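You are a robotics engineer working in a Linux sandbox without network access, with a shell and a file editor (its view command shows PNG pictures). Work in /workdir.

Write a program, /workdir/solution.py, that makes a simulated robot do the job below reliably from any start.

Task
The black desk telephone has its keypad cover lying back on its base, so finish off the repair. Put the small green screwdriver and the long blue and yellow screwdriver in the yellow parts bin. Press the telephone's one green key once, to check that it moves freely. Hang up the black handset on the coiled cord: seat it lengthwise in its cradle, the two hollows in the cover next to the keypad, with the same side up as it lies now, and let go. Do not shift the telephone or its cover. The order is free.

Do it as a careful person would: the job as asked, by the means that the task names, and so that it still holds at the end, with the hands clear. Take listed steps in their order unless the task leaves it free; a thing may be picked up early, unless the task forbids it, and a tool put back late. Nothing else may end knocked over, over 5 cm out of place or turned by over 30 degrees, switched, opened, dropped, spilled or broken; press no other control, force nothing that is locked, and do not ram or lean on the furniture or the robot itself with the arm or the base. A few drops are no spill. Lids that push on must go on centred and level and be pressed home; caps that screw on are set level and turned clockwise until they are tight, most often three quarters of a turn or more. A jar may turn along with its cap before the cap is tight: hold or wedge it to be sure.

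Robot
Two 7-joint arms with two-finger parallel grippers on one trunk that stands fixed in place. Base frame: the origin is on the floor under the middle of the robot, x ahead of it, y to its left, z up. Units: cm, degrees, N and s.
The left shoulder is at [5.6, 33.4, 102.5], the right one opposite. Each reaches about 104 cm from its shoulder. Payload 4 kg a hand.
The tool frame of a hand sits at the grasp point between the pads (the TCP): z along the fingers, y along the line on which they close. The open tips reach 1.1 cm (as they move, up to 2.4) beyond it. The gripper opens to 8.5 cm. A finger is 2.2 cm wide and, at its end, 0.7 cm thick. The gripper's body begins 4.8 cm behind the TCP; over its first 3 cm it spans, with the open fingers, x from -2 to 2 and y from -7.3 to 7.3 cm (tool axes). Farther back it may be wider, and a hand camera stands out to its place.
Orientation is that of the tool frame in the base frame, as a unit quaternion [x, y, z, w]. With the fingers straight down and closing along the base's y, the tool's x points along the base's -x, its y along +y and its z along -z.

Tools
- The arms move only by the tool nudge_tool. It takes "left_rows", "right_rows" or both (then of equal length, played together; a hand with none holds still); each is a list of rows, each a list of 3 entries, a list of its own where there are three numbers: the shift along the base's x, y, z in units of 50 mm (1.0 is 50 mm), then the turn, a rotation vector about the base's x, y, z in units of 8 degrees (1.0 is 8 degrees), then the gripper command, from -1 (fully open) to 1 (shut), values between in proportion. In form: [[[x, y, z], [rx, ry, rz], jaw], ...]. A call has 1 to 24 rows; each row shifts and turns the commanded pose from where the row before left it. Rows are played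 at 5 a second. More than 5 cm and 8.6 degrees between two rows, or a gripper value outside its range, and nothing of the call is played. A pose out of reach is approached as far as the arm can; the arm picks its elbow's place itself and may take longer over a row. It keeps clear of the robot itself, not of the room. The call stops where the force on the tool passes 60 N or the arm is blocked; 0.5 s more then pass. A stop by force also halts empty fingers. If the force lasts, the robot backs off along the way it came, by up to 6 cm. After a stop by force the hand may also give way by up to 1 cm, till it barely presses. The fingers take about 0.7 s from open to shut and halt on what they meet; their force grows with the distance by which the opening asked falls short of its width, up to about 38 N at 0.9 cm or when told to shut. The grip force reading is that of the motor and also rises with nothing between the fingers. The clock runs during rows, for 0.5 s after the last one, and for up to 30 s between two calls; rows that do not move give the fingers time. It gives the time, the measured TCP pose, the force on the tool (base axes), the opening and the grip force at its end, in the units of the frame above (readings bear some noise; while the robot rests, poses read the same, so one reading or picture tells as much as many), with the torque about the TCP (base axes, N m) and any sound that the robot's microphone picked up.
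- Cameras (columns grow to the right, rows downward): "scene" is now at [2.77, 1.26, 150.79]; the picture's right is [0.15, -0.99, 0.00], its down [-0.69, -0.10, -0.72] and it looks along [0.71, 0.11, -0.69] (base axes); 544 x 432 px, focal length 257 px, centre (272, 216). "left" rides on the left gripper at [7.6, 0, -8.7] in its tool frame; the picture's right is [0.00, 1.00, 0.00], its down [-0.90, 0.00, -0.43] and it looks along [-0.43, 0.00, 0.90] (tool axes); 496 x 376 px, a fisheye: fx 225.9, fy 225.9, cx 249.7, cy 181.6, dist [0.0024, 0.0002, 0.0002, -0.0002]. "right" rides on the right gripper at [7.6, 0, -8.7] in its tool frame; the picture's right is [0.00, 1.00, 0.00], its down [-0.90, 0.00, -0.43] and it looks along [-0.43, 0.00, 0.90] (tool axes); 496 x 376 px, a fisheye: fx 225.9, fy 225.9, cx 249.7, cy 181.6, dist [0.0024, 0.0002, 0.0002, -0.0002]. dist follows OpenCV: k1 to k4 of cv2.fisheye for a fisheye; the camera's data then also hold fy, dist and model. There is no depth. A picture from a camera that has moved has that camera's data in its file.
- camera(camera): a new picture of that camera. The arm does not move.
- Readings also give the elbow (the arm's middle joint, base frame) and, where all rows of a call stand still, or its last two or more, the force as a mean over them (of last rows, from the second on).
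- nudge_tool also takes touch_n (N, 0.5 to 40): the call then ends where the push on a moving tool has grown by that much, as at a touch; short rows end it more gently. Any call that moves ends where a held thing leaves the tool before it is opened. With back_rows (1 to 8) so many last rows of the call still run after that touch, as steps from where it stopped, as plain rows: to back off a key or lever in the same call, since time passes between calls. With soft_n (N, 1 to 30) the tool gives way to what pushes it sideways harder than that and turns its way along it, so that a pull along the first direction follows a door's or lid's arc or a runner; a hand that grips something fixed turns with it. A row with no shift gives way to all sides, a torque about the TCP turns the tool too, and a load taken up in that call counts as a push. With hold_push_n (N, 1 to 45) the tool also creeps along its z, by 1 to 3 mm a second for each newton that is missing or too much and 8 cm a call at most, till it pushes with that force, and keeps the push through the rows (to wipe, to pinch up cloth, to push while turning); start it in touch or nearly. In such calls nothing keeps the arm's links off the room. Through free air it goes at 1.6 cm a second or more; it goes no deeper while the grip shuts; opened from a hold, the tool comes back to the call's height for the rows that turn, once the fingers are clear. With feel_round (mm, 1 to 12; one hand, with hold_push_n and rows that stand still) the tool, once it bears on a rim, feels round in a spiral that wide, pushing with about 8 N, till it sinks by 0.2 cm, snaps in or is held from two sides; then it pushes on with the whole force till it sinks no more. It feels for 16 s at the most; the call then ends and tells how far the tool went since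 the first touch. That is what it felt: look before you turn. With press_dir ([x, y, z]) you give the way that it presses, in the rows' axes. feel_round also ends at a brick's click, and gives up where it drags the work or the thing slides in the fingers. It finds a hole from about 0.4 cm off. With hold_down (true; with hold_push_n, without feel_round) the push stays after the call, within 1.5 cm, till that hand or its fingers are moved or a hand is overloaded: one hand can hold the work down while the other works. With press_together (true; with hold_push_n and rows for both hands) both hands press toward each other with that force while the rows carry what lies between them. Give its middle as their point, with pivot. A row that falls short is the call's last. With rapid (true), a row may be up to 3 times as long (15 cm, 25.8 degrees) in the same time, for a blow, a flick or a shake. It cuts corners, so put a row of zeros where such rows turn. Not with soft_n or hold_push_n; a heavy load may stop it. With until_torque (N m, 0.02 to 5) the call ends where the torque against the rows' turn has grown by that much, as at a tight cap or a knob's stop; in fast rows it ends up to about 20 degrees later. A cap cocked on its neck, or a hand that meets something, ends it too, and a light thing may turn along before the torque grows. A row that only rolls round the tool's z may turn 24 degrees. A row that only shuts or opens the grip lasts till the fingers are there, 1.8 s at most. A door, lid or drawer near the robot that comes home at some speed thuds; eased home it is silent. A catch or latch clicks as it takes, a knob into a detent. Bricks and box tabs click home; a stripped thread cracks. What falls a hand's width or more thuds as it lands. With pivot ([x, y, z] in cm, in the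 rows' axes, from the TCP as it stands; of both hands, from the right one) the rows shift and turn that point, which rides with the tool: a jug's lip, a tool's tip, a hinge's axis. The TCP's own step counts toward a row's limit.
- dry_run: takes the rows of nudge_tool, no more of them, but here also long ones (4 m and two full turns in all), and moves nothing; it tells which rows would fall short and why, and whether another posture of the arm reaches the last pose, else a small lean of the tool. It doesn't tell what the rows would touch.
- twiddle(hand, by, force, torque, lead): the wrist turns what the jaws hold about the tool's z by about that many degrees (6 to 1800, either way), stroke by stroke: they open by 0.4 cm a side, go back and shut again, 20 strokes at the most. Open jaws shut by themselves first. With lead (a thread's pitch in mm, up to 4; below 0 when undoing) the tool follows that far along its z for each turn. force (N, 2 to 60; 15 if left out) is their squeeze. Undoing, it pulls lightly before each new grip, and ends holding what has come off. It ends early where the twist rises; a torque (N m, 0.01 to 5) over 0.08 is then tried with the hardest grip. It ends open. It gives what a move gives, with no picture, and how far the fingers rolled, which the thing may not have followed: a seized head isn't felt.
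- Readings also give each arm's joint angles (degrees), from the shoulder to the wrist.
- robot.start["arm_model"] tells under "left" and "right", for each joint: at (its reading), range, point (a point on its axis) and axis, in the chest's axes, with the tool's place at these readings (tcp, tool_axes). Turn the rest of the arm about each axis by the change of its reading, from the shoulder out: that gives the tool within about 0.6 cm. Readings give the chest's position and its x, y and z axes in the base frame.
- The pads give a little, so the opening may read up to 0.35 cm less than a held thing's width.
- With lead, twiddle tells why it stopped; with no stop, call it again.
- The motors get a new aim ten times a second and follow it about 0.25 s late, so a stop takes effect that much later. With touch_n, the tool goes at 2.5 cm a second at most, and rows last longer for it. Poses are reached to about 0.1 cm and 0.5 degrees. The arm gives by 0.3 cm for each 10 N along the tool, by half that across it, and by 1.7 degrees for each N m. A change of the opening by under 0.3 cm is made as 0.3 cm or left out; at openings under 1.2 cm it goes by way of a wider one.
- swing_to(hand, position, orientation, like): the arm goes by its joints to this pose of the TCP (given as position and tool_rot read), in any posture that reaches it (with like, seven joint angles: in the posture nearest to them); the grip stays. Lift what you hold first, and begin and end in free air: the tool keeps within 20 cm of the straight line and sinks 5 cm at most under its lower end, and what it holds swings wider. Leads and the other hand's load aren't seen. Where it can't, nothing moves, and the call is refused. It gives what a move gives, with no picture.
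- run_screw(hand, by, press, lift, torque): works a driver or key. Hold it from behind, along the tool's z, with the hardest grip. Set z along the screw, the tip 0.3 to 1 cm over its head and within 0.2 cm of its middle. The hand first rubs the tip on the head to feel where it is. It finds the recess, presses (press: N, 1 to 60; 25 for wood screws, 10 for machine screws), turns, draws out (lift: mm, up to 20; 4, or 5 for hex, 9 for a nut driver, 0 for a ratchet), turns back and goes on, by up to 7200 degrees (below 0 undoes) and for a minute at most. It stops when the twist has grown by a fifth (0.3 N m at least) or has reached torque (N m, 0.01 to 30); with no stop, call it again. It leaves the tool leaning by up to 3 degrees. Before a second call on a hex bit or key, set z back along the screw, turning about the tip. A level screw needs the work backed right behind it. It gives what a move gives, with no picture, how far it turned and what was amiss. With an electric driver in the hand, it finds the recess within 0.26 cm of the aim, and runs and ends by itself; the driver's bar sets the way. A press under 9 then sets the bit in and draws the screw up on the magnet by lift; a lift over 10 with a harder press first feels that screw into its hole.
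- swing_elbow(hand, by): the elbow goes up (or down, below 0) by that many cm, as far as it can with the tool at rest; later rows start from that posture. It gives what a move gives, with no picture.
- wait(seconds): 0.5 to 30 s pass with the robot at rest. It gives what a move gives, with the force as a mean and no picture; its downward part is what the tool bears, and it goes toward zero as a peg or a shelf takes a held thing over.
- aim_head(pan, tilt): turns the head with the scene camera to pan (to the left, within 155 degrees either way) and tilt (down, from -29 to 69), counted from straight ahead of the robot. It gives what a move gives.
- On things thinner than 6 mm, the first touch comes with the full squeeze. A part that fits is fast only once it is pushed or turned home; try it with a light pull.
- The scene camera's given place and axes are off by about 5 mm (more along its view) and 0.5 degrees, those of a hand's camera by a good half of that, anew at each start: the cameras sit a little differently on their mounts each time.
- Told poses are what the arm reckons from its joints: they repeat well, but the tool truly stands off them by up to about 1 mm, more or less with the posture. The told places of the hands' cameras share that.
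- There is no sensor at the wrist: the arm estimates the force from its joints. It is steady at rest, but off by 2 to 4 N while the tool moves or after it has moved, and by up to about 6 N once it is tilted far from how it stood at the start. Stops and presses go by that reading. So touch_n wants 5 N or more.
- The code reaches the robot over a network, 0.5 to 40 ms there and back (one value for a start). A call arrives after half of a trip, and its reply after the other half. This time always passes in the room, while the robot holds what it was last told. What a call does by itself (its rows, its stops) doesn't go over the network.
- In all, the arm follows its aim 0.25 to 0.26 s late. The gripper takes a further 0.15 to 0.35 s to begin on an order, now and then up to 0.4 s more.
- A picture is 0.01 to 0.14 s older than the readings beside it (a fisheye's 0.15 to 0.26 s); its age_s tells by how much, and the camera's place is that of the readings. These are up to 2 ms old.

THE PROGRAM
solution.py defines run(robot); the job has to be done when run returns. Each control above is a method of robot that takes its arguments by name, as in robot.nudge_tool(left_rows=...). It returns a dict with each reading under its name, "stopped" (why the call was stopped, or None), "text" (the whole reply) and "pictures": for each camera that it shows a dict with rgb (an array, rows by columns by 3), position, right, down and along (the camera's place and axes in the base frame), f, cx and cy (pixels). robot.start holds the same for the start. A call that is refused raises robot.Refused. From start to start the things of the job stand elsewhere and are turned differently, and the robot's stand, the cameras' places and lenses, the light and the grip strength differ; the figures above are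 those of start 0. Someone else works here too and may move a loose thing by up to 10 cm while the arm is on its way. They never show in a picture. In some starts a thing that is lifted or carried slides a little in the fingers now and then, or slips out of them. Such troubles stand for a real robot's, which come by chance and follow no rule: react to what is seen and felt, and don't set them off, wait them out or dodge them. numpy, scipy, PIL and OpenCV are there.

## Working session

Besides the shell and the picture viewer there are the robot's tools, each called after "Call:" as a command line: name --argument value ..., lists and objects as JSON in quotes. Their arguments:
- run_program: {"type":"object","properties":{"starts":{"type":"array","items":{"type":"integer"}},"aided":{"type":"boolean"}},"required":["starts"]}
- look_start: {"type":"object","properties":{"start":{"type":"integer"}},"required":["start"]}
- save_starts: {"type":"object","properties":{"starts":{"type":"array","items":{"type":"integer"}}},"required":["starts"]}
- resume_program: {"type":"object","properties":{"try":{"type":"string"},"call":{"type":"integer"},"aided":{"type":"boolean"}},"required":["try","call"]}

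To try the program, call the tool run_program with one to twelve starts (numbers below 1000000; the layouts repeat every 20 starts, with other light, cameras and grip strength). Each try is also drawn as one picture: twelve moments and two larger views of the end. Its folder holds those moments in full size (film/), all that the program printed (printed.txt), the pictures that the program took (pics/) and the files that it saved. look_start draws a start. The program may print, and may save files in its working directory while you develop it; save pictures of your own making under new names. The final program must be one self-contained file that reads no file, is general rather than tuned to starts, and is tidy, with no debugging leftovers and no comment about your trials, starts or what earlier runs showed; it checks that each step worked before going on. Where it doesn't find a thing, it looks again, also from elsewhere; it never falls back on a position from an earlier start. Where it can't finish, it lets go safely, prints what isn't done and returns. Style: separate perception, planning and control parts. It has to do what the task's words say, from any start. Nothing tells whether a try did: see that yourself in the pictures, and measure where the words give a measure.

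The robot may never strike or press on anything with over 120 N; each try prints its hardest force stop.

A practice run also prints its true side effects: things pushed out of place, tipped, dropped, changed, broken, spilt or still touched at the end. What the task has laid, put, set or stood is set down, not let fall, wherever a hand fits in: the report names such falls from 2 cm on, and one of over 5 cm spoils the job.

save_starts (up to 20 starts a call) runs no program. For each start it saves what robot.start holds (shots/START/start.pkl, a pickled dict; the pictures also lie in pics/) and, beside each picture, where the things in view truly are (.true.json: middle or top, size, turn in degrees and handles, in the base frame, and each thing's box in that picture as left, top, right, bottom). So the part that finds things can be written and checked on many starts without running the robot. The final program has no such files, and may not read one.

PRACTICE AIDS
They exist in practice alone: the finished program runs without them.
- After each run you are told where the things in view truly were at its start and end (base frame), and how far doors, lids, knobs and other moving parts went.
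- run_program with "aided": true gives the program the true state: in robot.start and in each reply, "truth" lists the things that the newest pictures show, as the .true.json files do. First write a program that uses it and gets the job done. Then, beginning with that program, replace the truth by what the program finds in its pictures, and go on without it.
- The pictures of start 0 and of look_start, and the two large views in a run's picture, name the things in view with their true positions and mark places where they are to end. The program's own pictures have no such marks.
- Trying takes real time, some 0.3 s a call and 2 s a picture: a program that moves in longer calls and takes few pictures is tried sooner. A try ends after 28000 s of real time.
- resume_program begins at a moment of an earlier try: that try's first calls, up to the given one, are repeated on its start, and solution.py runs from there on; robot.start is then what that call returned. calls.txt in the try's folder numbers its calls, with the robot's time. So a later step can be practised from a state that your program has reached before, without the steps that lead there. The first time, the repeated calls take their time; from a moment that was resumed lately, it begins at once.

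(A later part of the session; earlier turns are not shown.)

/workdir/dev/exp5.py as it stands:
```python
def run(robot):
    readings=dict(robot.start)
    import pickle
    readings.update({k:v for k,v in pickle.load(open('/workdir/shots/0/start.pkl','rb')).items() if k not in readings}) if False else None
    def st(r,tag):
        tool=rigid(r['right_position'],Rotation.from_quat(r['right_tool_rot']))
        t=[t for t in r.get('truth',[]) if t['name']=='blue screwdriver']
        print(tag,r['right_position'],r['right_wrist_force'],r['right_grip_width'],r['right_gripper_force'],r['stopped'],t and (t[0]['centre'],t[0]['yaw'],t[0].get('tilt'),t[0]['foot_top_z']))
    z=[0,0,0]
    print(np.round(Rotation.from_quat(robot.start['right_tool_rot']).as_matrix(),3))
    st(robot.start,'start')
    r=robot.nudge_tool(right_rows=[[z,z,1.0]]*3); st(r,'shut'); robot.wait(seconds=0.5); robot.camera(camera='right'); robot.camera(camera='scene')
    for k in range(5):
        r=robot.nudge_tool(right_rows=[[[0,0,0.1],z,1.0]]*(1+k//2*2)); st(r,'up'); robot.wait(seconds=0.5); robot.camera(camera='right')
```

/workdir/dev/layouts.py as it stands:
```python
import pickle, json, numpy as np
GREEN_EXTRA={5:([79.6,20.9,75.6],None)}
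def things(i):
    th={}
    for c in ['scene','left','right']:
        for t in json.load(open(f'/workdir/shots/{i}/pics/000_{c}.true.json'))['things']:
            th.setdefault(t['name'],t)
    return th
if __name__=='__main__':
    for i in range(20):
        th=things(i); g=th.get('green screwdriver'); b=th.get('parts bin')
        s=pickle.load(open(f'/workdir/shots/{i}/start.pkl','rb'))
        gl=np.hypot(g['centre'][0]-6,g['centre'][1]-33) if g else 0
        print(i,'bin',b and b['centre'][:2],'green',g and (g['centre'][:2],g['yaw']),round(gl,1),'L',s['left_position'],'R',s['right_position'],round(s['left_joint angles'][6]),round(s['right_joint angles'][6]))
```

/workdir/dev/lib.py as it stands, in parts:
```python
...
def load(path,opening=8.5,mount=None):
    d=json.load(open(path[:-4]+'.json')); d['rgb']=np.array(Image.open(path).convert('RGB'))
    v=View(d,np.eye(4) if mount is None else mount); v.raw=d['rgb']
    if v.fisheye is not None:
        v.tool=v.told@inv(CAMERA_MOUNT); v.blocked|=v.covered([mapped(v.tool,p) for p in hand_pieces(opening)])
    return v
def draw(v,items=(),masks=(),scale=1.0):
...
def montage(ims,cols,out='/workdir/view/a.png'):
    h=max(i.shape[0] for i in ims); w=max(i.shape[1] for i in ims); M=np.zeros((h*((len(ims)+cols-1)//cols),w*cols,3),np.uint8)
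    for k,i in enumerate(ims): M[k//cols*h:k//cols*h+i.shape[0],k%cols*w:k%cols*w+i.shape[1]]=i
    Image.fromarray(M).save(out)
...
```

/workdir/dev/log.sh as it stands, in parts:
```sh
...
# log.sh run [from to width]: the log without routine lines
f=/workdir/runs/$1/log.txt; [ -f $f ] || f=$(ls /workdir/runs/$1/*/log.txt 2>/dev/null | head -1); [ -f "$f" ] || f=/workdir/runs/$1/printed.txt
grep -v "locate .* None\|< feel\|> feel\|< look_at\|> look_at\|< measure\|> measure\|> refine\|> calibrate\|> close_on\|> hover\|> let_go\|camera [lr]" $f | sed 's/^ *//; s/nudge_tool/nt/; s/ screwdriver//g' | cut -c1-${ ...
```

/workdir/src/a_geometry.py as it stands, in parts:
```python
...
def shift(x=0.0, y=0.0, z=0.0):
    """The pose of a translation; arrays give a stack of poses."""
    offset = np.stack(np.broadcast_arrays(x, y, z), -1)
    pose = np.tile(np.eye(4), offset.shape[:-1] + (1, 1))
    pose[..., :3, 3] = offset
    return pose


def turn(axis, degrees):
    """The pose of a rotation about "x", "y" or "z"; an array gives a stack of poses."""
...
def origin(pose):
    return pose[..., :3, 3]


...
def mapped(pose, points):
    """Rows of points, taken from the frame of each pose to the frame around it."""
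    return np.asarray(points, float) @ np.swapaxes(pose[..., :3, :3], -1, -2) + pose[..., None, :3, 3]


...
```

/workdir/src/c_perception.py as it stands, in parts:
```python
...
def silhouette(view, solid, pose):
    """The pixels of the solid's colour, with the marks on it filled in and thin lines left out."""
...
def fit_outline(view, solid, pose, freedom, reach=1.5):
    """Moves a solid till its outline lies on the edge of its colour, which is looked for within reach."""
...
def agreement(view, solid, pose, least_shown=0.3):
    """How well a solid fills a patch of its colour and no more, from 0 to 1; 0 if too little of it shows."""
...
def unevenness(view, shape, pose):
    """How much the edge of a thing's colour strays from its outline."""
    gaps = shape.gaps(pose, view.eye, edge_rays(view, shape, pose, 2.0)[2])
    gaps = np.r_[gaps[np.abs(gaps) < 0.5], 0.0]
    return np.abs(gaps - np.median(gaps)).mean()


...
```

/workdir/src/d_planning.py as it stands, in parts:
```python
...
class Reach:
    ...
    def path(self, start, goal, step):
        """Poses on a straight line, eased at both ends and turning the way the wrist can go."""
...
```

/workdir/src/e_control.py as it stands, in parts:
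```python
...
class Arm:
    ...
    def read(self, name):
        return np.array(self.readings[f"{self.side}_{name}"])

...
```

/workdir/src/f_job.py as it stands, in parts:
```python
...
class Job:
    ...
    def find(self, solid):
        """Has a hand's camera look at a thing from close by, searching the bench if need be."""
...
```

```bash
cd /workdir && grep -n "| green\|| blue\|STOPPED\|Could not\|fit_held\|close_on\|locate green" runs/017_start21/printed.txt | sed 's/: */:/; s/nudge_tool/nt/; s/ screwdriver//' | cut -c1-190 | head -120
```

```text
67:locate green (77.50 28.40 75.63|yaw 36.9 pitch 3.0)
76:locate green (77.45 28.45 75.63|yaw 35.4 pitch 3.0)
81:locate green None
86:locate green (77.40 28.47 75.63|yaw 36.1 pitch 3.0)
91:locate green (77.39 28.38 75.63|yaw 35.2 pitch 3.0)
108:> close_on blue Grasp('right', -7.3, 180, 18) open 4.2 cost 1.08 tool (78.48 -3.51 77.88|yaw 36.6 pitch -17.8)
110:#60 nt R t=152 rows 21 at [78.47, -3.45, 77.92] F [0.8, 0.6, 1.2] w 4.20 j3 -3 | blue  [-7.1, 0.1, -0.2] span 4.0
113:#63 nt R t=154 rows 1 at [78.47, -3.45, 77.95] F [0.9, 0.7, 1.2] w 4.20 j3 -3 | blue  [-7.1, 0.1, -0.2] span 4.0
114:#64 nt R t=156 rows 3 at [78.48, -3.45, 77.96] F [0.5, 0.6, 1.5] w 2.79 j3 -3 | blue  [-7.1, 0.1, -0.2] span 4.0
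115:< close_on True
116:#65 nt R t=158 rows 7 at [78.48, -3.48, 85.93] F [-0.5, 0.0, -2.6] w 2.79 j3 -3 | blue  [-7.1, 0.0, -0.2] span 4.0
119:fit_held [0.2s] told (73.13 -7.59 83.95|yaw -140.6 pitch 3.2) fitted (73.23 -7.62 84.92|yaw -139.6 pitch -3.2) rel (-0.11 0.09 0.96|yaw 1.0 pitch -6.4)
128:#68 nt R t=164 rows 11 at [74.41, 14.51, 86.09] F [-0.2, 0.3, -1.7] w 2.79 j3 18 | blue  [-7.1, 0.1, -0.2] span 6.6
130:#69 nt R t=169 rows 21 at [74.38, 14.52, 78.18] F [1.4, 2.1, 1.0] w 2.76 j3 17 | blue  [-6.9, 0.2, -0.9] span 4.7
133:#70 nt R t=171 rows 3 at [74.43, 14.55, 78.23] F [0.4, 1.0, 0.3] w 4.44 j3 17 | blue  [-7.0, 0.1, -0.6] span 4.0
141:locate green (77.58 28.47 75.63|yaw 38.8 pitch 3.0)
150:locate green (77.38 28.48 75.63|yaw 35.7 pitch 3.0)
160:#85 nt L t=206 rows 6 at [73.21, 15.02, 85.47] F [0.0, -0.2, 0.7] w 4.17 j3 1 | blue  [-7.3, 0.2, 8.3] span 4.0
166:#88 nt L t=210 rows 1 at [73.22, 14.93, 85.53] F [1.1, 0.5, 0.3] w 4.17 j3 2 | blue  [-7.3, -0.0, 8.3] span 4.0
168:> close_on blue Grasp('left', -5.7, 180, 12) open 4.1 cost 0.15 tool (73.24 14.94 77.53|yaw 1.2 pitch -12.0)
170:#89 nt L t=215 rows 22 at [73.26, 14.94, 77.42] F [0.6, -2.0, 0.9] w 4.17 j3 2 | blue  [-5.7, -0.0, 0.3] span 4.0
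173:#92 nt L t=217 rows 1 at [73.27, 14.91, 77.54] F [0.5, -1.6, 0.1] w 4.17 j3 2 | blue  [-5.7, -0.1, 0.4] span 4.0
174:#93 nt L t=219 rows 3 at [73.22, 14.88, 77.59] F [1.0, -2.0, 1.2] w 2.67 j3 2 | blue  [-5.7, -0.1, 0.5] span 4.0
175:< close_on True
176:#94 nt L t=221 rows 7 at [73.21, 14.9, 85.53] F [0.6, 1.0, -2.5] w 2.67 j3 2 | blue  [-5.7, -0.1, 0.6] span 4.1
179:fit_held [0.2s] told (67.79 14.83 83.88|yaw -179.1 pitch 2.8) fitted (68.03 14.85 84.44|yaw -179.6 pitch 3.3) rel (-0.27 -0.02 0.54|yaw -0.6 pitch 0.5)
184:#97 nt L t=224 rows 3 at [73.18, 14.93, 90.04] F [1.0, 0.6, -2.1] w 2.67 j3 2 | blue  [-5.7, -0.1, 0.5] span 4.1
185:#98 nt L t=228 rows 18 at [63.69, 26.44, 91.83] F [-1.2, 1.7, -0.7] w 2.67 j3 -30 | blue  [-5.8, -0.1, 1.0] span 5.7
186:#99 swing_elbow L t=229 at [63.7, 26.4, 91.81] F [-0.7, 2.3, -2.7] w 2.67 j3 -4 | blue  [-5.7, -0.1, 1.0] span 5.8
187:#100 nt L t=231 rows 5 at [61.73, 28.72, 92.2] F [0.9, 1.0, -0.8] w 2.67 j3 -11 | blue  [-5.8, -0.0, 1.0] span 5.8
190:fit_held [0.3s] told (63.23 33.70 91.10|yaw 74.4 pitch 3.4) fitted (63.17 33.74 91.09|yaw 74.7 pitch 3.4) rel (0.02 0.08 0.00|yaw 0.3 pitch 0.0)
195:#103 nt L t=233 rows 1 at [61.75, 28.74, 92.17] F [1.3, 1.4, -0.9] w 2.67 j3 -11 | blue  [-5.8, -0.0, 1.0] span 5.8
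197:#104 nt L t=237 rows 16 at [61.76, 28.73, 86.38] F [-0.2, 1.2, -0.6] w 2.67 j3 -12 | blue  [-5.8, -0.0, 1.0] span 5.8
200:#105 nt L t=238 rows 2 at [62.27, 29.3, 86.38] F [-0.3, 1.5, -1.4] w 2.67 j3 -12 | blue  [-5.8, -0.0, 1.0] span 5.8
203:#106 nt L t=243 rows 21 at [62.28, 29.32, 78.28] F [1.0, 0.2, 0.2] w 2.67 j3 -11 | blue  [-5.7, -0.1, 0.7] span 4.7
206:#107 nt L t=244 rows 3 at [62.25, 29.32, 78.39] F [0.3, -0.4, -0.1] w 4.29 j3 -11 | blue  [-5.8, -0.1, 1.0] span 4.0
215:locate green (77.52 28.38 75.63|yaw 37.8 pitch 3.0)
222:locate green (77.52 28.40 75.63|yaw 37.9 pitch 3.0)
229:locate green (77.35 28.44 75.63|yaw 36.5 pitch 3.0)
236:locate green (77.32 28.39 75.63|yaw 35.2 pitch 3.0)
243:locate green (77.37 28.36 75.63|yaw 36.2 pitch 3.0)
249:> close_on green Grasp('left', -1.2, 0, 6) open 7.2 cost 2.28 tool (77.66 25.60 77.53|yaw 36.2 pitch -6.0)
257:#133 nt L t=300 rows 3 at [77.59, 25.52, 77.31] F [1.6, -0.3, -1.3] w 4.83 j3 2 | green [1.4, -1.5, 1.9] span 2.1
258:#134 nt L t=300 rows 1 at [77.6, 25.5, 77.42] F [0.7, 0.5, -1.5] w 4.83 j3 2 | green [1.4, -1.5, 2.0] span 2.1
259:#135 nt L t=302 rows 3 at [77.6, 25.5, 77.42] F [0.6, 0.1, -1.4] w 3.63 j3 2 | green [1.4, -1.0, 2.0] span 2.1
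260:#136 nt L t=302 rows 1 at [77.6, 25.52, 77.55] F [1.0, 0.3, -1.5] w 3.63 j3 2 | green [1.3, -0.9, 2.1] span 2.1
261:#137 nt L t=304 rows 3 at [77.6, 25.52, 77.56] F [0.9, 0.1, -1.5] w 1.53 j3 2 | green [1.3, 0.0, 2.0] span 2.1
262:< close_on True
263:#138 nt L t=306 rows 7 at [77.56, 25.59, 85.51] F [-0.9, 0.7, -0.5] w 1.53 j3 2 | green [1.3, 0.1, 2.1] span 2.1
266:fit_held [3.2s] told (78.71 26.36 83.69|yaw 36.3 pitch 3.1) fitted (77.39 25.38 86.57|yaw 36.4 pitch -39.2) rel (-1.79 0.00 2.79|yaw 0.2 pitch -42.2)
275:Could not put the green in the bin: there is no room to lay the green screwdriver down
279:#142 nt L t=313 rows 1 at [77.59, 25.53, 85.6] F [-1.2, 0.7, 0.2] w 1.53 j3 2 | green [1.3, 0.0, 2.0] span 2.0
281:#143 nt L t=318 rows 21 at [77.59, 25.53, 77.55] F [2.0, 0.2, 0.5] w 1.53 j3 2 | green [1.3, 0.0, 2.0] span 2.1
284:#144 nt L t=319 rows 3 at [77.59, 25.53, 77.55] F [1.9, -0.1, 0.2] w 3.15 j3 2 | green [1.3, 0.0, 2.1] span 2.1
294:locate green (78.73 26.38 75.63|yaw 35.6 pitch 3.0)
301:locate green (78.69 26.41 75.63|yaw 36.1 pitch 3.0)
308:locate green (78.68 26.38 75.63|yaw 35.3 pitch 3.0)
312:#158 nt L t=351 rows 6 at [77.52, 25.71, 85.51] F [0.5, 1.1, -0.6] w 2.97 j3 1 | green [0.4, 0.2, 10.0] span 2.1
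315:locate green (78.70 26.35 75.63|yaw 35.5 pitch 3.0)
318:#161 nt L t=355 rows 1 at [77.59, 25.58, 85.58] F [-0.1, 0.4, -1.3] w 2.97 j3 1 | green [0.4, 0.0, 10.1] span 2.1
320:> close_on green Grasp('left', -1.2, 0, 6) open 3.0 cost 0.84 tool (77.56 25.54 77.53|yaw 35.5 pitch -6.0)
322:#162 nt L t=360 rows 21 at [77.54, 25.58, 77.5] F [1.1, 0.1, -0.4] w 2.97 j3 1 | green [1.3, 0.1, 2.0] span 2.1
325:#165 nt L t=362 rows 1 at [77.54, 25.59, 77.5] F [1.1, 0.1, -0.2] w 2.97 j3 1 | green [1.3, 0.1, 2.0] span 2.1
326:#166 nt L t=364 rows 3 at [77.55, 25.6, 77.53] F [0.8, 0.3, -0.2] w 1.47 j3 1 | green [1.2, -0.1, 2.1] span 2.1
327:< close_on True
328:#167 nt L t=366 rows 7 at [77.57, 25.62, 85.6] F [1.8, 0.8, -1.1] w 1.47 j3 2 | green [1.3, 0.0, 2.1] span 2.1
331:fit_held [2.9s] told (78.68 26.43 83.66|yaw 35.7 pitch 2.9) fitted (77.62 25.73 87.05|yaw 36.8 pitch -39.9) rel (-1.45 0.05 3.32|yaw 1.2 pitch -42.8)
340:Could not put the green in the bin: there is no room to lay the green screwdriver down
344:#171 nt L t=372 rows 1 at [77.55, 25.62, 85.56] F [1.6, 0.7, -0.9] w 1.47 j3 2 | green [1.2, -0.0, 2.0] span 2.1
346:#172 nt L t=377 rows 21 at [77.55, 25.62, 77.55] F [0.5, -1.0, -1.1] w 1.47 j3 2 | green [1.2, -0.0, 2.0] span 2.1
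349:#173 nt L t=378 rows 3 at [77.55, 25.62, 77.55] F [0.4, -0.8, -0.8] w 3.12 j3 2 | green [1.2, -0.0, 2.1] span 2.1
359:locate green (78.68 26.47 75.63|yaw 35.7 pitch 3.0)
366:locate green (78.63 26.52 75.63|yaw 36.6 pitch 3.0)
373:locate green (78.67 26.47 75.63|yaw 36.1 pitch 3.0)
377:#187 nt L t=412 rows 6 at [76.71, 25.05, 85.45] F [-0.6, 0.2, 0.0] w 2.97 j3 2 | green [1.4, 0.0, 10.1] span 2.1
380:locate green (78.67 26.43 75.63|yaw 36.0 pitch 3.0)
383:#190 nt L t=416 rows 1 at [76.7, 25.03, 85.44] F [-0.1, 0.0, -0.3] w 2.97 j3 2 | green [1.4, 0.0, 10.1] span 2.1
385:> close_on green Grasp('left', -2.2, 0, 6) open 3.0 cost 0.99 tool (76.74 25.03 77.53|yaw 36.0 pitch -6.0)
387:#191 nt L t=421 rows 21 at [76.67, 24.98, 77.48] F [1.3, 1.2, 0.7] w 3.00 j3 2 | green [2.3, -0.0, 2.1] span 2.1
390:#194 nt L t=423 rows 1 at [76.64, 24.98, 77.48] F [0.9, 1.5, 0.9] w 2.97 j3 2 | green [2.3, -0.0, 2.1] span 2.1
391:#195 nt L t=424 rows 3 at [76.74, 24.99, 77.54] F [1.3, 1.2, 0.5] w 1.53 j3 2 | green [2.2, -0.1, 2.2] span 2.1
392:< close_on True
393:#196 nt L t=426 rows 7 at [76.74, 25.0, 85.49] F [0.2, 1.3, -0.2] w 1.53 j3 2 | green [2.2, -0.0, 2.1] span 2.1
396:fit_held [0.3s] told (78.64 26.43 83.53|yaw 36.2 pitch 2.8) fitted (78.62 26.35 83.53|yaw 36.2 pitch 2.8) rel (-0.06 -0.06 0.00|yaw -0.0 pitch 0.0)
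401:#199 nt L t=429 rows 4 at [76.7, 25.03, 91.08] F [-0.1, 0.0, -0.3] w 1.53 j3 2 | green [2.3, 0.0, 2.2] span 1.9
402:#200 nt L t=433 rows 18 at [67.32, 34.56, 91.62] F [-0.1, 1.1, -0.6] w 1.53 j3 -22 | green [2.3, 0.1, 2.1] span 2.8
403:#201 swing_elbow L t=434 at [67.35, 34.52, 91.68] F [0.1, 0.7, -0.5] w 1.53 j3 -12 | green [2.3, -0.0, 2.1] span 2.8
404:#202 nt L t=436 rows 7 at [64.49, 37.42, 91.82] F [-0.3, 1.2, 0.8] w 1.53 j3 -19 | green [2.2, -0.0, 2.2] span 2.3
407:fit_held [0.3s] told (64.54 35.09 89.94|yaw -83.8 pitch 3.1) fitted (64.54 35.10 89.94|yaw -84.6 pitch 3.0) rel (-0.02 0.00 0.00|yaw -0.8 pitch -0.0)
412:#205 nt L t=443 rows 5 at [66.91, 34.43, 91.83] F [-0.5, 0.4, -0.6] w 1.53 j3 -24 | green [2.2, 0.0, 2.1] span 2.2
415:fit_held [0.3s] told (66.59 32.17 89.91|yaw -101.1 pitch 3.0) fitted (66.56 32.25 89.91|yaw -101.5 pitch 3.0) rel (-0.08 -0.05 -0.00|yaw -0.4 pitch -0.0)
420:#208 nt L t=445 rows 1 at [66.88, 34.57, 91.79] F [-0.2, 0.5, -0.9] w 1.53 j3 -24 | green [2.3, 0.0, 2.1] span 2.2
422:#209 nt L t=449 rows 16 at [66.92, 34.54, 86.0] F [-0.3, 2.3, -1.0] w 1.53 j3 -23 | green [2.2, 0.1, 2.1] span 2.1 | blue  [-0.5, 3.6, 9.4] span 4.0
425:#210 nt L t=450 rows 1 at [66.92, 34.54, 86.03] F [-0.3, 2.4, -0.9] w 1.53 j3 -23 | green [2.3, 0.0, 2.1] span 2.2 | blue  [-0.5, 3.6, 9.5] span 4.0
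428:#211 nt L t=454 rows 21 at [66.9, 34.51, 78.03] F [0.4, -0.3, 1.7] w 1.53 j3 -22 | green [2.2, 0.0, 2.1] span 2.2 | blue  [0.3, 2.9, 1.5] span 4.0
431:#212 nt L t=456 rows 3 at [66.89, 34.56, 78.04] F [-0.9, 0.6, 1.3] w 3.21 j3 -22 | green [2.2, -0.1, 2.3] span 2.1 | blue  [0.5, 3.3, 1.5] span 4.0
440:locate green (66.85 32.42 75.93|yaw -100.0 pitch 3.0)
451:locate green (67.00 32.75 75.93|yaw -102.8 pitch 3.0)
468:> close_on handset Grasp('left', 0.0, 0, 18) open 7.0 cost 0.14 tool (44.41 17.78 78.68|yaw -104.5 pitch -18.0)
475:< close_on True
479:fit_held [0.8s] told (44.43 17.55 86.02|yaw -104.7 pitch -0.2) fitted (44.45 17.60 86.02|yaw -104.7 pitch -0.2) rel (-0.05 -0.00 -0.00|yaw -0.0 pitch -0.0)
488:fit_held [0.8s] told (49.06 8.36 88.76|yaw 44.6 pitch -5.1) fitted (49.14 8.32 88.76|yaw 45.0 pitch -5.1) rel (0.03 -0.08 0.00|yaw 0.3 pitch -0.0)
```

```bash
cd /workdir && cat dev/h4.py; sed -n '117,119p;177,179p;264,266p;329,331p;394,396p' runs/017_start21/printed.txt | cut -c1-100; ls runs/017_start21/pics | grep png | tr '\n' ' '; grep -n camera runs/017_start21/calls.txt | head -50 | cut -c1-80 | tr '\n' ';'
```

```text
from plantest import *
import re
def pic(run,call):
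    n=0
    for l in open(f'/workdir/runs/{run}/calls.txt'):
        m=re.match(r'\s*(\d+)',l)
        if m and 'camera' in l.split()[:4]:
            if int(m.group(1))==call: break
            n+=1
    fs=[f for f in sorted(glob.glob(f'/workdir/runs/{run}/pics/*.png')) if not os.path.basename(f).startswith('000')]
    return fs[n]
if __name__=='__main__':
    B=layout(0)[0]; f=pic('011_start0',97); print(f); v=load(f,2.7)
    held=shift(70.75,33.5,89.95)@turn('z',77)@turn('y',3); v=v.without(pieces_of(BLUE,held))
    p=fit_outline(v,BIN,B,ON_TABLE); print(err(p,B),agreement(v,BIN,p))
    ims=[draw(v,[(BIN,p)],[silhouette(v,BIN,p)])]
    B=layout(1)[0]; f=pic('011_start1',161); v=load(f); p=fit_outline(v,BIN,B,ON_TABLE); print(f,err(p,B),agreement(v,BIN,p))
    ims.append(draw(v,[(BIN,p)],[silhouette(v,BIN,p)])); montage(ims,2)
    sc=scene_of(1); sc.poses[GREEN]=GREEN.lying(81,24.8,147.5); sc.poses[BLUE]=BLUE.lying(77.5,32.7,39)
    gs=plan_grasps(GREEN,sc.poses[GREEN],RS,Obstacles(sc,GREEN),TIGHT_FITS); print(len(gs),sorted([(round(g.cost,2),g.style) for g in gs])[:3])
    print(origin(inv(B)@sc.poses[GREEN]),heading(inv(B)@sc.poses[GREEN]),origin(inv(B)@sc.poses[BLUE]),heading(inv(B)@sc.poses[BLUE]))
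    sc.poses.pop(BLUE); gs=plan_grasps(GREEN,sc.poses[GREEN],RS,Obstacles(sc,GREEN),TIGHT_FITS); print(len(gs),sorted([(round(g.cost,2),g.style) for g in gs])[:3])
    sc.poses.pop(BIN); gs=plan_grasps(GREEN,sc.poses[GREEN],RS,Obstacles(sc,GREEN),TIGHT_FITS); print(len(gs),sorted([(round(g.cost,2),g.style) for g in gs])[:3])
    > look_at_load
      #67 camera right
        fit_held [0.2s] told (73.13 -7.59 83.95|yaw -140.6 pitch 3.2) fitted (73.23 -7.62 84.92|yaw 
    > look_at_load
      #96 camera left
        fit_held [0.2s] told (67.79 14.83 83.88|yaw -179.1 pitch 2.8) fitted (68.03 14.85 84.44|yaw 
    > look_at_load
      #140 camera left
        fit_held [3.2s] told (78.71 26.36 83.69|yaw 36.3 pitch 3.1) fitted (77.39 25.38 86.57|yaw 36
    > look_at_load
      #169 camera left
        fit_held [2.9s] told (78.68 26.43 83.66|yaw 35.7 pitch 2.9) fitted (77.62 25.73 87.05|yaw 36
    > look_at_load
      #198 camera left
        fit_held [0.3s] told (78.64 26.43 83.53|yaw 36.2 pitch 2.8) fitted (78.62 26.35 83.53|yaw 36
000_left.png 000_right.png 000_scene.png 007_scene.png 011_left.png 015_left.png 019_left.png 024_right.png 028_right.png 032_right.png 037_right.png 052_right.png 056_right.png 060_right.png 063_right.png 067_right.png 071_right.png 075_right.png 080_right.png 086_right.png 097_right.png 101_right.png 106_left.png 111_left.png 115_left.png 121_left.png 128_left.png 140_left.png 142_left.png 145_left.png 149_left.png 153_left.png 159_left.png 171_left.png 182_left.png 185_left.png 189_left.png 193_left.png 198_left.png 203_left.png 214_left.png 217_left.png 221_left.png 225_left.png 229_left.png 235_left.png 241_left.png 244_left.png 255_left.png 259_left.png 262_left.png 266_left.png 271_left.png 276_left.png 282_left.png 300_left.png 5:5 21.6 s camera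;8:8 33.1 s camera;11:11 43.2 s camera;14:14 49.1 s camera;18:18 57.5 s camera;21:21 68.0 s camera;24:24 74.3 s camera;28:28 84.1 s camera;39:39 105.6 s camera;42:42 113.2 s camera;45:45 119.3 s camera;48:48 124.4 s camera;51:51 130.7 s camera;54:54 137.3 s camera;58:58 144.2 s camera;62:62 152.9 s camera;67:67 158.5 s camera;76:76 180.6 s camera;79:79 185.4 s camera;83:83 199.5 s camera;87:87 206.9 s camera;91:91 216.3 s camera;96:96 222.0 s camera;102:102 231.9 s camera;112:112 257.6 s camera;114:114 260.6 s camera;117:117 265.7 s camera;120:120 274.1 s camera;124:124 283.8 s camera;129:129 294.7 s camera;140:140 307.2 s camera;150:150 329.6 s camera;153:153 334.8 s camera;156:156 342.7 s camera;160:160 352.5 s camera;164:164 361.2 s camera;169:169 366.9 s camera;179:179 389.1 s camera;182:182 394.4 s camera;185:185 402.7 s camera;189:189 412.9 s camera;193:193 421.8 s camera;198:198 427.3 s camera;204:204 437.4 s camera;207:207 443.7 s camera;217:217 468.3 s camera;220:220 473.2 s camera;223:223 484.1 s camera;227:227 490.3 s camera;231:231 499.0 s camera;
```

```bash
cd /workdir && cat > dev/k1.py <<'E'
from lib import *
import re
def pic(run,call):
    n=0
    for l in open(f'/workdir/runs/{run}/calls.txt'):
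        m=re.match(r'\s*(\d+)',l)
        if m and 'camera' in l.split()[:4]:
            if int(m.group(1))==call: break
            n+=1
    fs=[f for f in sorted(glob.glob(f'/workdir/runs/{run}/pics/*.png')) if not os.path.basename(f).startswith('000')]
    return fs[n]
def P(x,y,z,yaw,pitch): return shift(x,y,z)@turn('z',yaw)@turn('y',pitch)
if __name__=='__main__':
    ims=[]
    for call,sh,w,told,fit in [(67,BLUE,2.79,P(73.13,-7.59,83.95,-140.6,3.2),P(73.23,-7.62,84.92,-139.6,-3.2)),(96,BLUE,2.67,P(67.79,14.83,83.88,-179.1,2.8),P(68.03,14.85,84.44,-179.6,3.3)),
        (140,GREEN,1.53,P(78.71,26.36,83.69,36.3,3.1),P(77.39,25.38,86.57,36.4,-39.2)),(198,GREEN,1.53,P(78.64,26.43,83.53,36.2,2.8),P(78.62,26.35,83.53,36.2,2.8))]:
        v=load(pic('017_start21',call),w)
        a=fit_outline(v,sh,told,AS_TAKEN)
        print(call,agreement(v,sh,told),agreement(v,sh,a),agreement(v,sh,fit),unevenness(v,sh,a),unevenness(v,sh,fit))
        ims.append(draw(v,[(sh,a)],[silhouette(v,sh,a)],2.0)[180:752,280:720])
    montage(ims,4)
E
cd dev && python k1.py
```

```text
67 0.8254919236417033 0.968464961827444 0.7641101938018418 0.08315923963180445 0.1901449528670518
96 0.9026781374550403 0.9865714336557198 0.9405983630995702 0.06373961856385114 0.09800532556628201
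140 0.796473569618446 0.8426294820717132 0.9229960025247212 0.06464222305857333 0.12488328369761716
198 0.9225225225225225 0.9547101449275363 0.9215 0.08138628761791812 0.14939432905750372
```

View /workdir/view/a.png

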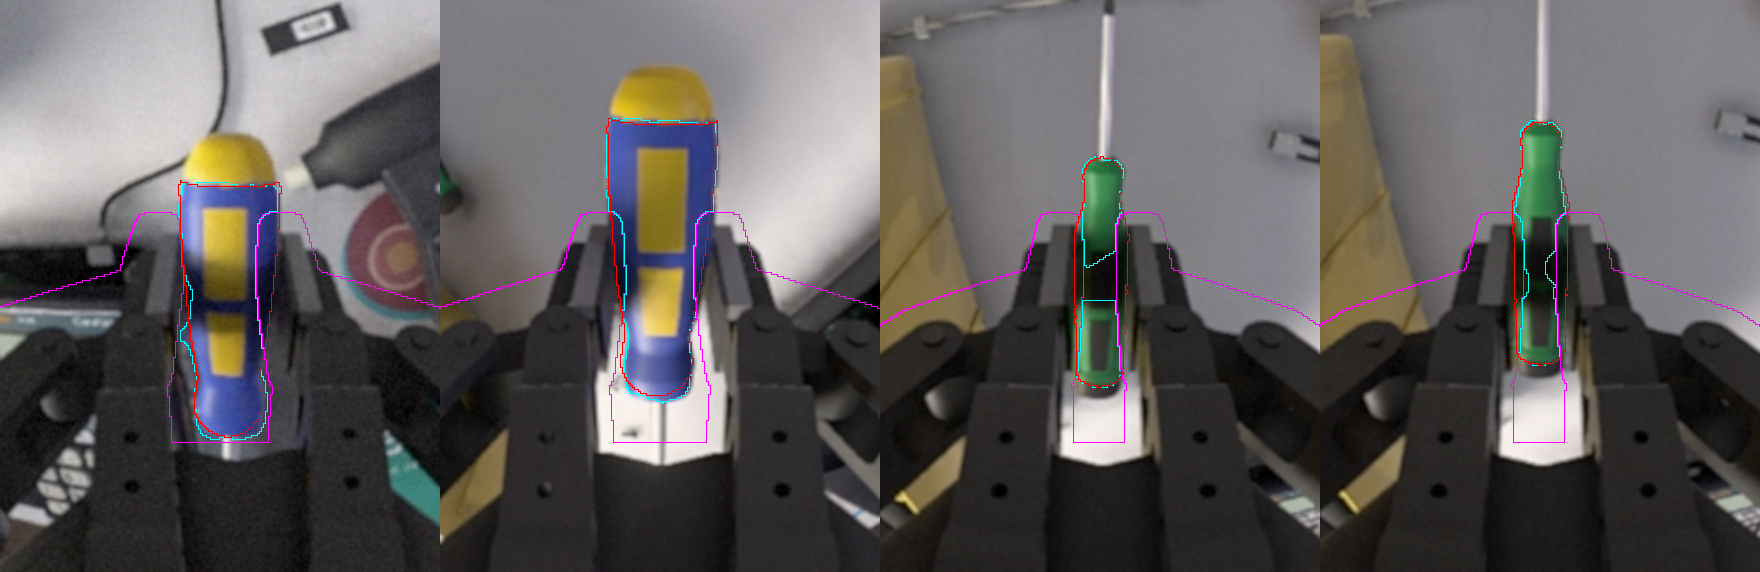

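```bash
cd /workdir/dev && cat > k2.py <<'E'
from k1 import *
def held_cases():
    out=[]
    for d in sorted(glob.glob('/workdir/runs/*')):
        run=os.path.basename(d)
        f=d+'/log.txt' if os.path.exists(d+'/log.txt') else d+'/printed.txt'
        if not os.path.exists(f): continue
        L=open(f).read().splitlines(); w={}; call=None; shape=None; rel=None; first=False
        for l in L:
            m=re.search(r'#(\d+) nudge_tool (.) .* w ([\d.]+)',l)
            if m: w[m.group(2)]=float(m.group(3)); rel=l[l.find('|'):] if '|' in l else ''
            m=re.search(r'#(\d+) camera (\w)',l)
            if m: call=int(m.group(1)); side=m.group(2).upper()
            m=re.search(r'> close_on (\w+)',l)
            if m: shape={'blue':BLUE,'green':GREEN,'handset':HANDSET}[m.group(1)]; first=True
            m=re.search(r'fit_held.* told \(([-\d. ]+)\|yaw ([-\d.]+) pitch ([-\d.]+)\).*?(rel .*)',l)
            if m and shape is not None:
                out.append(dict(run=run,call=call,shape=shape,w=w[side],told=P(*map(float,m.group(1).split()),float(m.group(2)),float(m.group(3))),rel=m.group(4),truth=rel,first=first)); first=False
    return out
if __name__=='__main__':
    for c in held_cases():
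        try: v=load(pic(c['run'],c['call']),c['w'])
        except Exception as e: print('skip',c['run'],c['call']); continue
        sh=c['shape']; told=c['told']
        g=mapped(inv(told),[origin(v.tool@shift(z=2))])[0,0]
        s='%s %3d %-5s %s g %.1f'%(c['run'],c['call'],sh.name[:5],'F' if c['first'] else ' ',g)
        for pitch in (0,-10,10,-20,20):
            a=fit_outline(v,sh,told@shift(g)@turn('y',pitch)@shift(-g),AS_TAKEN)
            s+=' | %.2f %.3f'%(agreement(v,sh,a),unevenness(v,sh,a))
        print(s,c['rel'][4:],c['truth'][:32])
E
python k2.py
```

```text
010_start2  57 blue  F g -5.7 | 0.94 0.053 | 0.87 0.105 | 0.91 0.075 | 0.78 0.071 | 0.87 0.075 (0.30 0.04 -0.02|yaw 0.2 pitch 1.3) 
010_start2  64 blue    g -5.9 | 0.92 0.093 | 0.94 0.123 | 0.87 0.067 | 0.80 0.105 | 0.83 0.065 (-0.13 -0.07 -0.21|yaw 0.6 pitch 0.3) 
010_start2 106 green F g -2.3 | 0.94 0.030 | 0.85 0.069 | 0.87 0.090 | 0.83 0.048 | 0.82 0.121 (0.35 0.01 -0.39|yaw -0.0 pitch -3.7) 
010_start2 113 green   g -2.6 | 0.97 0.036 | 0.86 0.090 | 0.87 0.101 | 0.83 0.075 | 0.78 0.094 (0.38 0.03 -0.28|yaw -0.2 pitch -2.8) 
010_start2 147 hands F g 0.2 | 0.97 0.050 | 0.90 0.157 | 0.93 0.116 | 0.76 0.075 | 0.72 0.129 (0.18 -0.11 -0.02|yaw 0.5 pitch -0.3) 
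010_start2 153 hands   g 0.0 | 0.71 0.065 | 0.65 0.109 | 0.70 0.109 | 0.58 0.122 | 0.60 0.122 (-1.35 -0.17 2.47|yaw -3.5 pitch -29.0) 
010_start2 159 hands   g -0.5 | 0.74 0.151 | 0.62 0.135 | 0.56 0.150 | 0.33 0.191 | 0.58 0.129 (0.38 0.37 -2.14|yaw 0.5 pitch 27.9) 
010_start2 166 hands   g -0.0 | 0.68 0.084 | 0.69 0.098 | 0.68 0.105 | 0.63 0.151 | 0.60 0.121 (-1.23 -0.45 1.54|yaw -1.6 pitch -25.2) 
010_start2 172 hands   g -0.4 | 0.61 0.177 | 0.71 0.177 | 0.60 0.136 | 0.52 0.174 | 0.65 0.111 (1.02 0.17 -0.65|yaw -0.3 pitch -11.5) 
010_start2 205 hands F g 0.2 | 0.97 0.045 | 0.90 0.200 | 0.95 0.100 | 0.78 0.122 | 0.77 0.140 (0.18 -0.08 0.00|yaw 0.2 pitch 0.6) 
010_start2 211 hands   g 0.1 | 0.71 0.051 | 0.69 0.112 | 0.67 0.094 | 0.60 0.101 | 0.58 0.101 (-1.46 -0.36 2.52|yaw -4.7 pitch -27.4) 
010_start2 217 hands   g -0.3 | 0.71 0.176 | 0.72 0.192 | 0.58 0.160 | 0.37 0.208 | 0.62 0.119 (1.15 0.43 -0.19|yaw -1.5 pitch -6.0) 
010_start2 223 hands   g -1.9 | 0.69 0.118 | 0.43 0.165 | 0.32 0.244 | 0.38 0.140 | 0.45 0.211 (0.32 0.10 -0.82|yaw -0.6 pitch -6.5) 
010_start2 229 hands   g -2.5 | 0.51 0.166 | 0.41 0.194 | 0.35 0.207 | 0.46 0.103 | 0.38 0.143 (0.90 0.38 -0.48|yaw -1.6 pitch -1.7) 
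010_start2 261 hands F g 0.1 | 0.96 0.086 | 0.93 0.161 | 0.94 0.109 | 0.80 0.100 | 0.72 0.158 (0.04 -0.03 -0.02|yaw 0.6 pitch -2.1) 
010_start2 267 hands   g 0.0 | 0.87 0.066 | 0.78 0.094 | 0.98 0.064 | 0.52 0.148 | 0.80 0.170 (0.14 0.00 0.24|yaw -0.6 pitch 3.9) 
011_start0  52 blue  F g 0.8 | 0.96 0.073 | 0.81 0.076 | 0.94 0.050 | 0.72 0.087 | 0.79 0.101 (0.14 0.04 0.00|yaw 0.0 pitch -0.0) 
011_start0  89 blue  F g -6.7 | 0.98 0.055 | 0.97 0.092 | 0.84 0.069 | 0.88 0.122 | 0.86 0.077 (-0.10 0.05 0.00|yaw 0.0 pitch -0.0) 
011_start0  97 blue    g -6.6 | 0.95 0.088 | 0.98 0.083 | 0.81 0.066 | 0.90 0.113 | 0.79 0.046 (0.07 -0.07 0.00|yaw -0.3 pitch -0.0) 
011_start0 125 blue  F g -6.7 | 0.99 0.059 | 0.96 0.107 | 0.85 0.077 | 0.89 0.115 | 0.84 0.083 (-0.31 0.06 -0.00|yaw 0.2 pitch 0.0) 
011_start0 133 blue    g -6.3 | 0.97 0.076 | 0.96 0.106 | 0.81 0.087 | 0.90 0.100 | 0.78 0.057 (0.06 -0.02 -0.00|yaw -0.2 pitch 0.0) 
011_start0 165 green F g -3.3 | 0.99 0.046 | 0.87 0.103 | 0.52 0.077 | 0.79 0.068 | 0.52 0.082 (0.05 0.09 -0.00|yaw -0.6 pitch 0.0) 
011_start0 170 green   g -3.3 | 0.99 0.041 | 0.88 0.103 | 0.54 0.075 | 0.79 0.093 | 0.56 0.080 (-0.00 -0.05 0.00|yaw -0.9 pitch -0.0) 
011_start0 202 hands F g 0.4 | 0.84 0.063 | 0.76 0.112 | 0.83 0.088 | 0.59 0.154 | 0.57 0.106 (0.22 0.02 0.00|yaw -0.7 pitch -0.0) 
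011_start0 205 hands   g 0.2 | 0.99 0.057 | 0.88 0.076 | 0.94 0.072 | 0.80 0.085 | 0.66 0.100 (0.40 -0.05 0.30|yaw 0.4 pitch 6.4) 
011_start1  52 blue  F g 2.5 | 0.95 0.046 | 0.93 0.075 | 0.83 0.064 | 0.70 0.076 | 0.74 0.159 (0.21 0.05 0.00|yaw -0.2 pitch -0.0) 
011_start1  89 blue  F g 0.7 | 0.99 0.033 | 0.89 0.084 | 0.85 0.050 | 0.67 0.073 | 0.70 0.098 (-0.04 0.01 0.00|yaw -0.1 pitch -0.0) 
011_start1 130 hands F g 0.4 | 0.90 0.085 | 0.87 0.181 | 0.91 0.115 | 0.80 0.116 | 0.79 0.106 (0.05 0.03 0.00|yaw -0.4 pitch 0.0) 
011_start1 136 hands   g 0.4 | 0.97 0.048 | 0.92 0.111 | 0.97 0.108 | 0.85 0.089 | 0.78 0.120 (0.04 0.03 0.00|yaw -0.2 pitch -0.0) 
011_start5  52 blue  F g 0.8 | 0.99 0.040 | 0.81 0.076 | 0.85 0.106 | 0.69 0.066 | 0.67 0.133 (0.15 0.05 0.00|yaw 0.1 pitch -0.0) 
011_start5  88 blue  F g -5.6 | 0.95 0.066 | 0.90 0.076 | 0.88 0.100 | 0.87 0.058 | 0.85 0.098 (0.12 0.18 0.00|yaw 3.5 pitch 0.0) 
011_start5  93 blue    g -5.7 | 0.94 0.086 | 0.89 0.115 | 0.91 0.083 | 0.85 0.095 | 0.81 0.132 (0.00 0.08 0.00|yaw 2.0 pitch -0.0) 
011_start5 134 green F g -2.1 | 0.97 0.040 | 0.91 0.086 | 0.95 0.053 | 0.84 0.040 | 0.95 0.059 (0.31 0.05 0.00|yaw 0.6 pitch -0.0) 
011_start5 141 green   g -2.4 | 0.97 0.043 | 0.91 0.085 | 0.96 0.053 | 0.84 0.043 | 0.95 0.059 (-0.01 -0.00 0.00|yaw -0.1 pitch -0.0) 
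skip 015_start1 22
skip 015_start1 28
skip 015_start1 57
skip 015_start1 66
017_start20 105 blue  F g 0.8 | 0.99 0.030 | 0.88 0.061 | 0.82 0.053 | 0.81 0.085 | 0.66 0.085 (0.09 0.05 0.00|yaw 0.0 pitch 0.0) | blue  [0.7, -0.1, 2.1] span 4.
017_start21  67 blue  F g -7.4 | 0.97 0.083 | 0.95 0.069 | 0.80 0.106 | 0.95 0.085 | 0.79 0.125 (-0.11 0.09 0.96|yaw 1.0 pitch -6.4) | blue  [-7.1, 0.0, -0.2] span 4
017_start21  96 blue  F g -5.9 | 0.99 0.064 | 0.94 0.097 | 0.87 0.076 | 0.86 0.141 | 0.84 0.082 (-0.27 -0.02 0.54|yaw -0.6 pitch 0.5) | blue  [-5.7, -0.1, 0.6] span 4
017_start21 102 blue    g -5.6 | 0.92 0.055 | 0.90 0.074 | 0.89 0.147 | 0.85 0.108 | 0.79 0.159 (0.02 0.08 0.00|yaw 0.3 pitch 0.0) | blue  [-5.8, -0.0, 1.0] span 5
017_start21 140 green F g -1.1 | 0.84 0.065 | 0.72 0.059 | 0.79 0.109 | 0.67 0.066 | 0.77 0.106 (-1.79 0.00 2.79|yaw 0.2 pitch -42.2) | green [1.3, 0.1, 2.1] span 2.1
017_start21 169 green F g -1.0 | 0.84 0.059 | 0.70 0.055 | 0.79 0.104 | 0.67 0.059 | 0.76 0.115 (-1.45 0.05 3.32|yaw 1.2 pitch -42.8) | green [1.3, 0.0, 2.1] span 2.1
017_start21 198 green F g -2.0 | 0.95 0.081 | 0.87 0.134 | 0.93 0.086 | 0.81 0.071 | 0.93 0.098 (-0.06 -0.06 0.00|yaw -0.0 pitch 0.0) | green [2.2, -0.0, 2.1] span 2.
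017_start21 204 green   g -2.0 | 0.99 0.045 | 0.91 0.095 | 0.96 0.053 | 0.84 0.046 | 0.97 0.061 (-0.02 0.00 0.00|yaw -0.8 pitch -0.0) | green [2.2, -0.0, 2.2] span 2.
017_start21 207 green   g -2.0 | 0.98 0.053 | 0.88 0.083 | 0.96 0.043 | 0.82 0.043 | 0.97 0.051 (-0.08 -0.05 -0.00|yaw -0.4 pitch -0.0) | green [2.2, 0.0, 2.1] span 2.2
017_start21 236 hands F g 0.5 | 0.92 0.089 | 0.92 0.129 | 0.78 0.112 | 0.86 0.211 | 0.47 0.242 (-0.05 -0.00 -0.00|yaw -0.0 pitch -0.0) | telep [-0.5, 0.1, 1.7] span 4.
017_start21 242 hands   g 0.6 | 0.96 0.077 | 0.87 0.061 | 0.88 0.111 | 0.81 0.118 | 0.70 0.079 (0.03 -0.08 0.00|yaw 0.3 pitch -0.0) | telep [-0.4, 0.0, 1.6] span 5.
017_start23  62 blue  F g -6.5 | 0.98 0.054 | 0.96 0.056 | 0.86 0.079 | 0.95 0.085 | 0.80 0.092 (-0.17 -0.05 -0.00|yaw -0.3 pitch 0.0) | blue  [-5.8, 0.0, -0.7] span 4
017_start23  69 blue    g -6.3 | 0.98 0.050 | 0.94 0.077 | 0.90 0.155 | 0.94 0.105 | 0.76 0.115 (0.06 0.01 0.00|yaw 0.3 pitch -0.0) | blue  [-5.7, 0.0, -0.8] span 4
017_start23 100 green F g -4.1 | 0.94 0.046 | 0.93 0.041 | 0.97 0.039 | 0.90 0.030 | 0.94 0.075 (0.14 0.04 -0.00|yaw -0.0 pitch -0.0) | green [4.1, -0.1, 3.0] span 2.
017_start23 104 green   g -4.3 | 0.96 0.042 | 0.94 0.038 | 0.98 0.037 | 0.91 0.031 | 0.94 0.071 (-0.04 -0.04 0.00|yaw -0.1 pitch 0.0) | green [4.2, 0.0, 2.9] span 2.3
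017_start23 134 hands F g 0.3 | 0.96 0.054 | 0.92 0.172 | 0.95 0.101 | 0.79 0.120 | 0.79 0.075 (0.14 -0.04 0.00|yaw 0.2 pitch -0.0) | telep [-0.1, -0.0, 1.7] span 4
017_start23 140 hands   g 0.2 | 0.98 0.036 | 0.90 0.104 | 0.96 0.077 | 0.80 0.093 | 0.72 0.093 (0.02 0.05 0.00|yaw -0.3 pitch -0.0) | telep [-0.2, -0.0, 1.8] span 5
017_start25  68 blue  F g -7.4 | 0.98 0.049 | 0.86 0.083 | 0.95 0.109 | 0.79 0.137 | 0.85 0.124 (0.15 -0.08 0.00|yaw -0.5 pitch 0.0) | blue  [7.1, -0.1, -0.3] span 4
017_start25 104 blue  F g -5.9 | 0.94 0.034 | 0.92 0.063 | 0.88 0.154 | 0.88 0.078 | 0.79 0.118 (-0.12 -0.10 -0.00|yaw -0.6 pitch 0.0) | blue  [-5.5, -0.0, 0.5] span 4
017_start25 111 blue    g -5.8 | 0.94 0.047 | 0.91 0.058 | 0.88 0.169 | 0.88 0.060 | 0.79 0.143 (-0.02 0.09 0.00|yaw 0.5 pitch -0.0) | blue  [-5.6, -0.1, 0.6] span 4
017_start25 146 green F g -1.1 | 0.92 0.066 | 0.95 0.055 | 0.88 0.047 | 0.83 0.061 | 0.85 0.054 (0.08 0.03 0.00|yaw 0.3 pitch 0.0) | green [1.4, 0.1, 2.1] span 2.1
017_start25 152 green   g -1.2 | 0.74 0.090 | 0.78 0.084 | 0.70 0.079 | 0.65 0.090 | 0.69 0.078 (-0.06 -0.02 0.00|yaw -0.6 pitch -0.0) | green [1.4, -0.1, 2.1] span 2.
017_start25 181 hands F g 0.5 | 0.90 0.140 | 0.87 0.155 | 0.93 0.101 | 0.81 0.148 | 0.73 0.142 (-0.03 0.04 0.00|yaw 0.3 pitch 0.0) | telep [-0.4, -0.0, 1.7] span 3
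017_start25 187 hands   g 0.5 | 0.95 0.147 | 0.87 0.057 | 0.99 0.050 | 0.82 0.054 | 0.80 0.150 (-0.03 -0.00 0.00|yaw -0.0 pitch -0.0) | telep [-0.4, 0.1, 1.7] span 5.
```

```bash
cd /workdir/dev && cat plantest.py plantest2.py
```

```text
from lib import *
reaches={'left':Reach('left',(6,33,102.5)),'right':Reach('right',(6,-33,102.5))}; RS=list(reaches.values())
M=np.load('/workdir/dev/mounts2.npz'); R='/workdir/runs/009_start2/pics/'
def L(n,o=8.5): return load(glob.glob(R+n+'_*.png')[0],o,M['left' if glob.glob(R+n+'_left.png') else 'right'])
def scene_of(i):
    sc=Scene(); sc.poses=dict(zip((BIN,PHONE,BLUE,HANDSET,GREEN),layout(2)))
    D=layout(i)[0]@inv(layout(2)[0]); sc.poses={k:D@p for k,p in sc.poses.items()}
    for n in('012','037','043','096'):
        v=L(n); v.pose=D@v.pose; v.eye=origin(v.pose); sc.map_clutter(v)
    sc.poses[GREEN]=layout(i)[4]
    return sc
if __name__=='__main__':
  sc=scene_of(2); c=sc.clutter; im=np.zeros(c.bare.shape+(3,),np.uint8); im[c.bare]=200; im[...,0][c.taken]=(60+35*c.heights[c.taken]); Image.fromarray(cv2.resize(im[::-1,::-1].transpose(1,0,2),None,fx=2,fy=2)).save('/workdir/view/a.png')
  for i in (map(int,sys.argv[1:]) if sys.argv[1:] else range(20)):
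    sc=scene_of(i); B,P=sc.poses[BIN],sc.poses[PHONE]; t=time.time()
    side,k=plan_press(P,RS,Obstacles(sc,PHONE)); print(i,'press',side,reaches[side].joints(P@PHONE.GREEN_KEY@k).round(),k[:3,2],'%.1fs'%(time.time()-t))
    contents=np.empty((0,3))
    for shape in (BLUE,GREEN):
        t=time.time(); cache={}
        def tobin(g):
            if g.style not in cache: cache[g.style]=plan_into_bin(shape,g,reaches[g.side],B,contents)
            return cache[g.style].cost
        pose=sc.poses[shape]; gs=plan_grasps(shape,pose,RS,Obstacles(sc,shape),TIGHT_FITS); g,tot=choose_grasp(gs,lambda g:min(tobin(g),3)); sc.poses.pop(shape)
        if g is None: print('   NO GRASP'); continue
        print('  ',shape.name[:4],g.style,'open %.1f cost %.2f + %.2f'%(g.opening,g.cost,tobin(g)),'%.1fs'%(time.time()-t)); t=time.time()
        if tobin(g)>3.5:
            cache={}; ch=lambda ly: choose_grasp(plan_grasps(shape,ly,RS,Obstacles(sc,shape),PLAIN_FIT),tobin)
            pl=plan_onto_table(shape,g,reaches[g.side],Obstacles(sc),origin(B)*(1,1,0),lambda ly:ch(ly)[1])
            if pl.tool is None: print('   NO RELAY'); continue
            g,tot=ch(pl.thing); loc=inv(B@shift(17.71,-27.73))@pl.thing; print('      relay cost %.2f'%pl.cost,origin(loc),round(heading(loc)),g.style,'%.2f %.2f'%(g.cost,tobin(g)),'%.1fs'%(time.time()-t))
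        pl=cache[g.style]; loc=inv(B)@pl.thing; print('      in bin',origin(loc),round(heading(loc)),'side',origin(inv(B)@pl.above)-origin(inv(B)@pl.tool))
        contents=mapped(pl.thing,shape.body[::3,:3])
    t=time.time(); gs=plan_grasps(HANDSET,sc.poses[HANDSET],RS,Obstacles(sc,HANDSET),WIDE_FITS)
    g,tot=choose_grasp(gs,lambda g:plan_onto_cradle(g,reaches[g.side],P,Obstacles(sc,HANDSET)).cost); print('   handset',g.style,g.opening,'%.2f %.2f'%(g.cost,tot),'%.1fs'%(time.time()-t))
from lib import *
from plantest import reaches,RS,L
def scene_of(i):
    sc=Scene(); sc.poses=dict(zip((BIN,PHONE,BLUE,HANDSET,GREEN),layout(2)))
    D=layout(i)[0]@inv(layout(2)[0]); sc.poses={k:D@p for k,p in sc.poses.items()}
    for n in('012','037','043','096'):
        v=L(n); v.pose=D@v.pose; v.eye=origin(v.pose); sc.take_in(v,BIN,HANDSET,BLUE,GREEN)
    sc.poses[GREEN]=layout(i)[4]
    return sc
if __name__=='__main__':
  for i in (map(int,sys.argv[1:]) if sys.argv[1:] else range(20)):
    sc=scene_of(i); B,P=sc.poses[BIN],sc.poses[PHONE]; print(i)
    for shape in (BLUE,GREEN):
        t=time.time(); cache={}
        def tobin(g):
            if g.style not in cache: cache[g.style]=plan_into_bin(sc,shape,g,reaches[g.side])
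            return cache[g.style].cost
        gs=plan_taking(sc,shape,RS); g,tot=choose_grasp(gs,lambda g:min(tobin(g),3)); sc.poses.pop(shape)
        if g is None: print('   NO GRASP'); continue
        s='   %s %s open %.1f cost %.2f + %.2f %.1fs'%(shape.name[:4],g.style,g.opening,g.cost,tobin(g),time.time()-t); t=time.time()
        if tobin(g)>3.5:
            cache={}; ob=Obstacles(sc); ch=lambda ly: choose_grasp(plan_grasps(shape,ly,RS,ob,PLAIN_FIT),tobin)
            pl=plan_onto_table(shape,g,reaches[g.side],ob,origin(B)*(1,1,0),lambda ly:ch(ly)[1])
            if pl.tool is None: print(s,'   NO RELAY'); continue
            g,tot=ch(pl.thing); loc=inv(B)@pl.thing; s+=' | relay %.2f %s %d %s %.2f %.2f %.1fs'%(pl.cost,origin(loc)[:2].round(),round(heading(loc)),g.style,g.cost,tobin(g),time.time()-t)
        pl=cache[g.style]; loc=inv(B)@pl.thing; print(s,'| bin',origin(loc).round(1),round(heading(loc)))
        sc.lay(shape,pl.thing)
    t=time.time(); gs=plan_taking(sc,HANDSET,RS)
    g,tot=choose_grasp(gs,lambda g:plan_onto_cradle(g,reaches[g.side],P,Obstacles(sc,HANDSET)).cost); print('   handset',g.style,g.opening,'%.2f %.2f'%(g.cost,tot),'%.1fs'%(time.time()-t))
```

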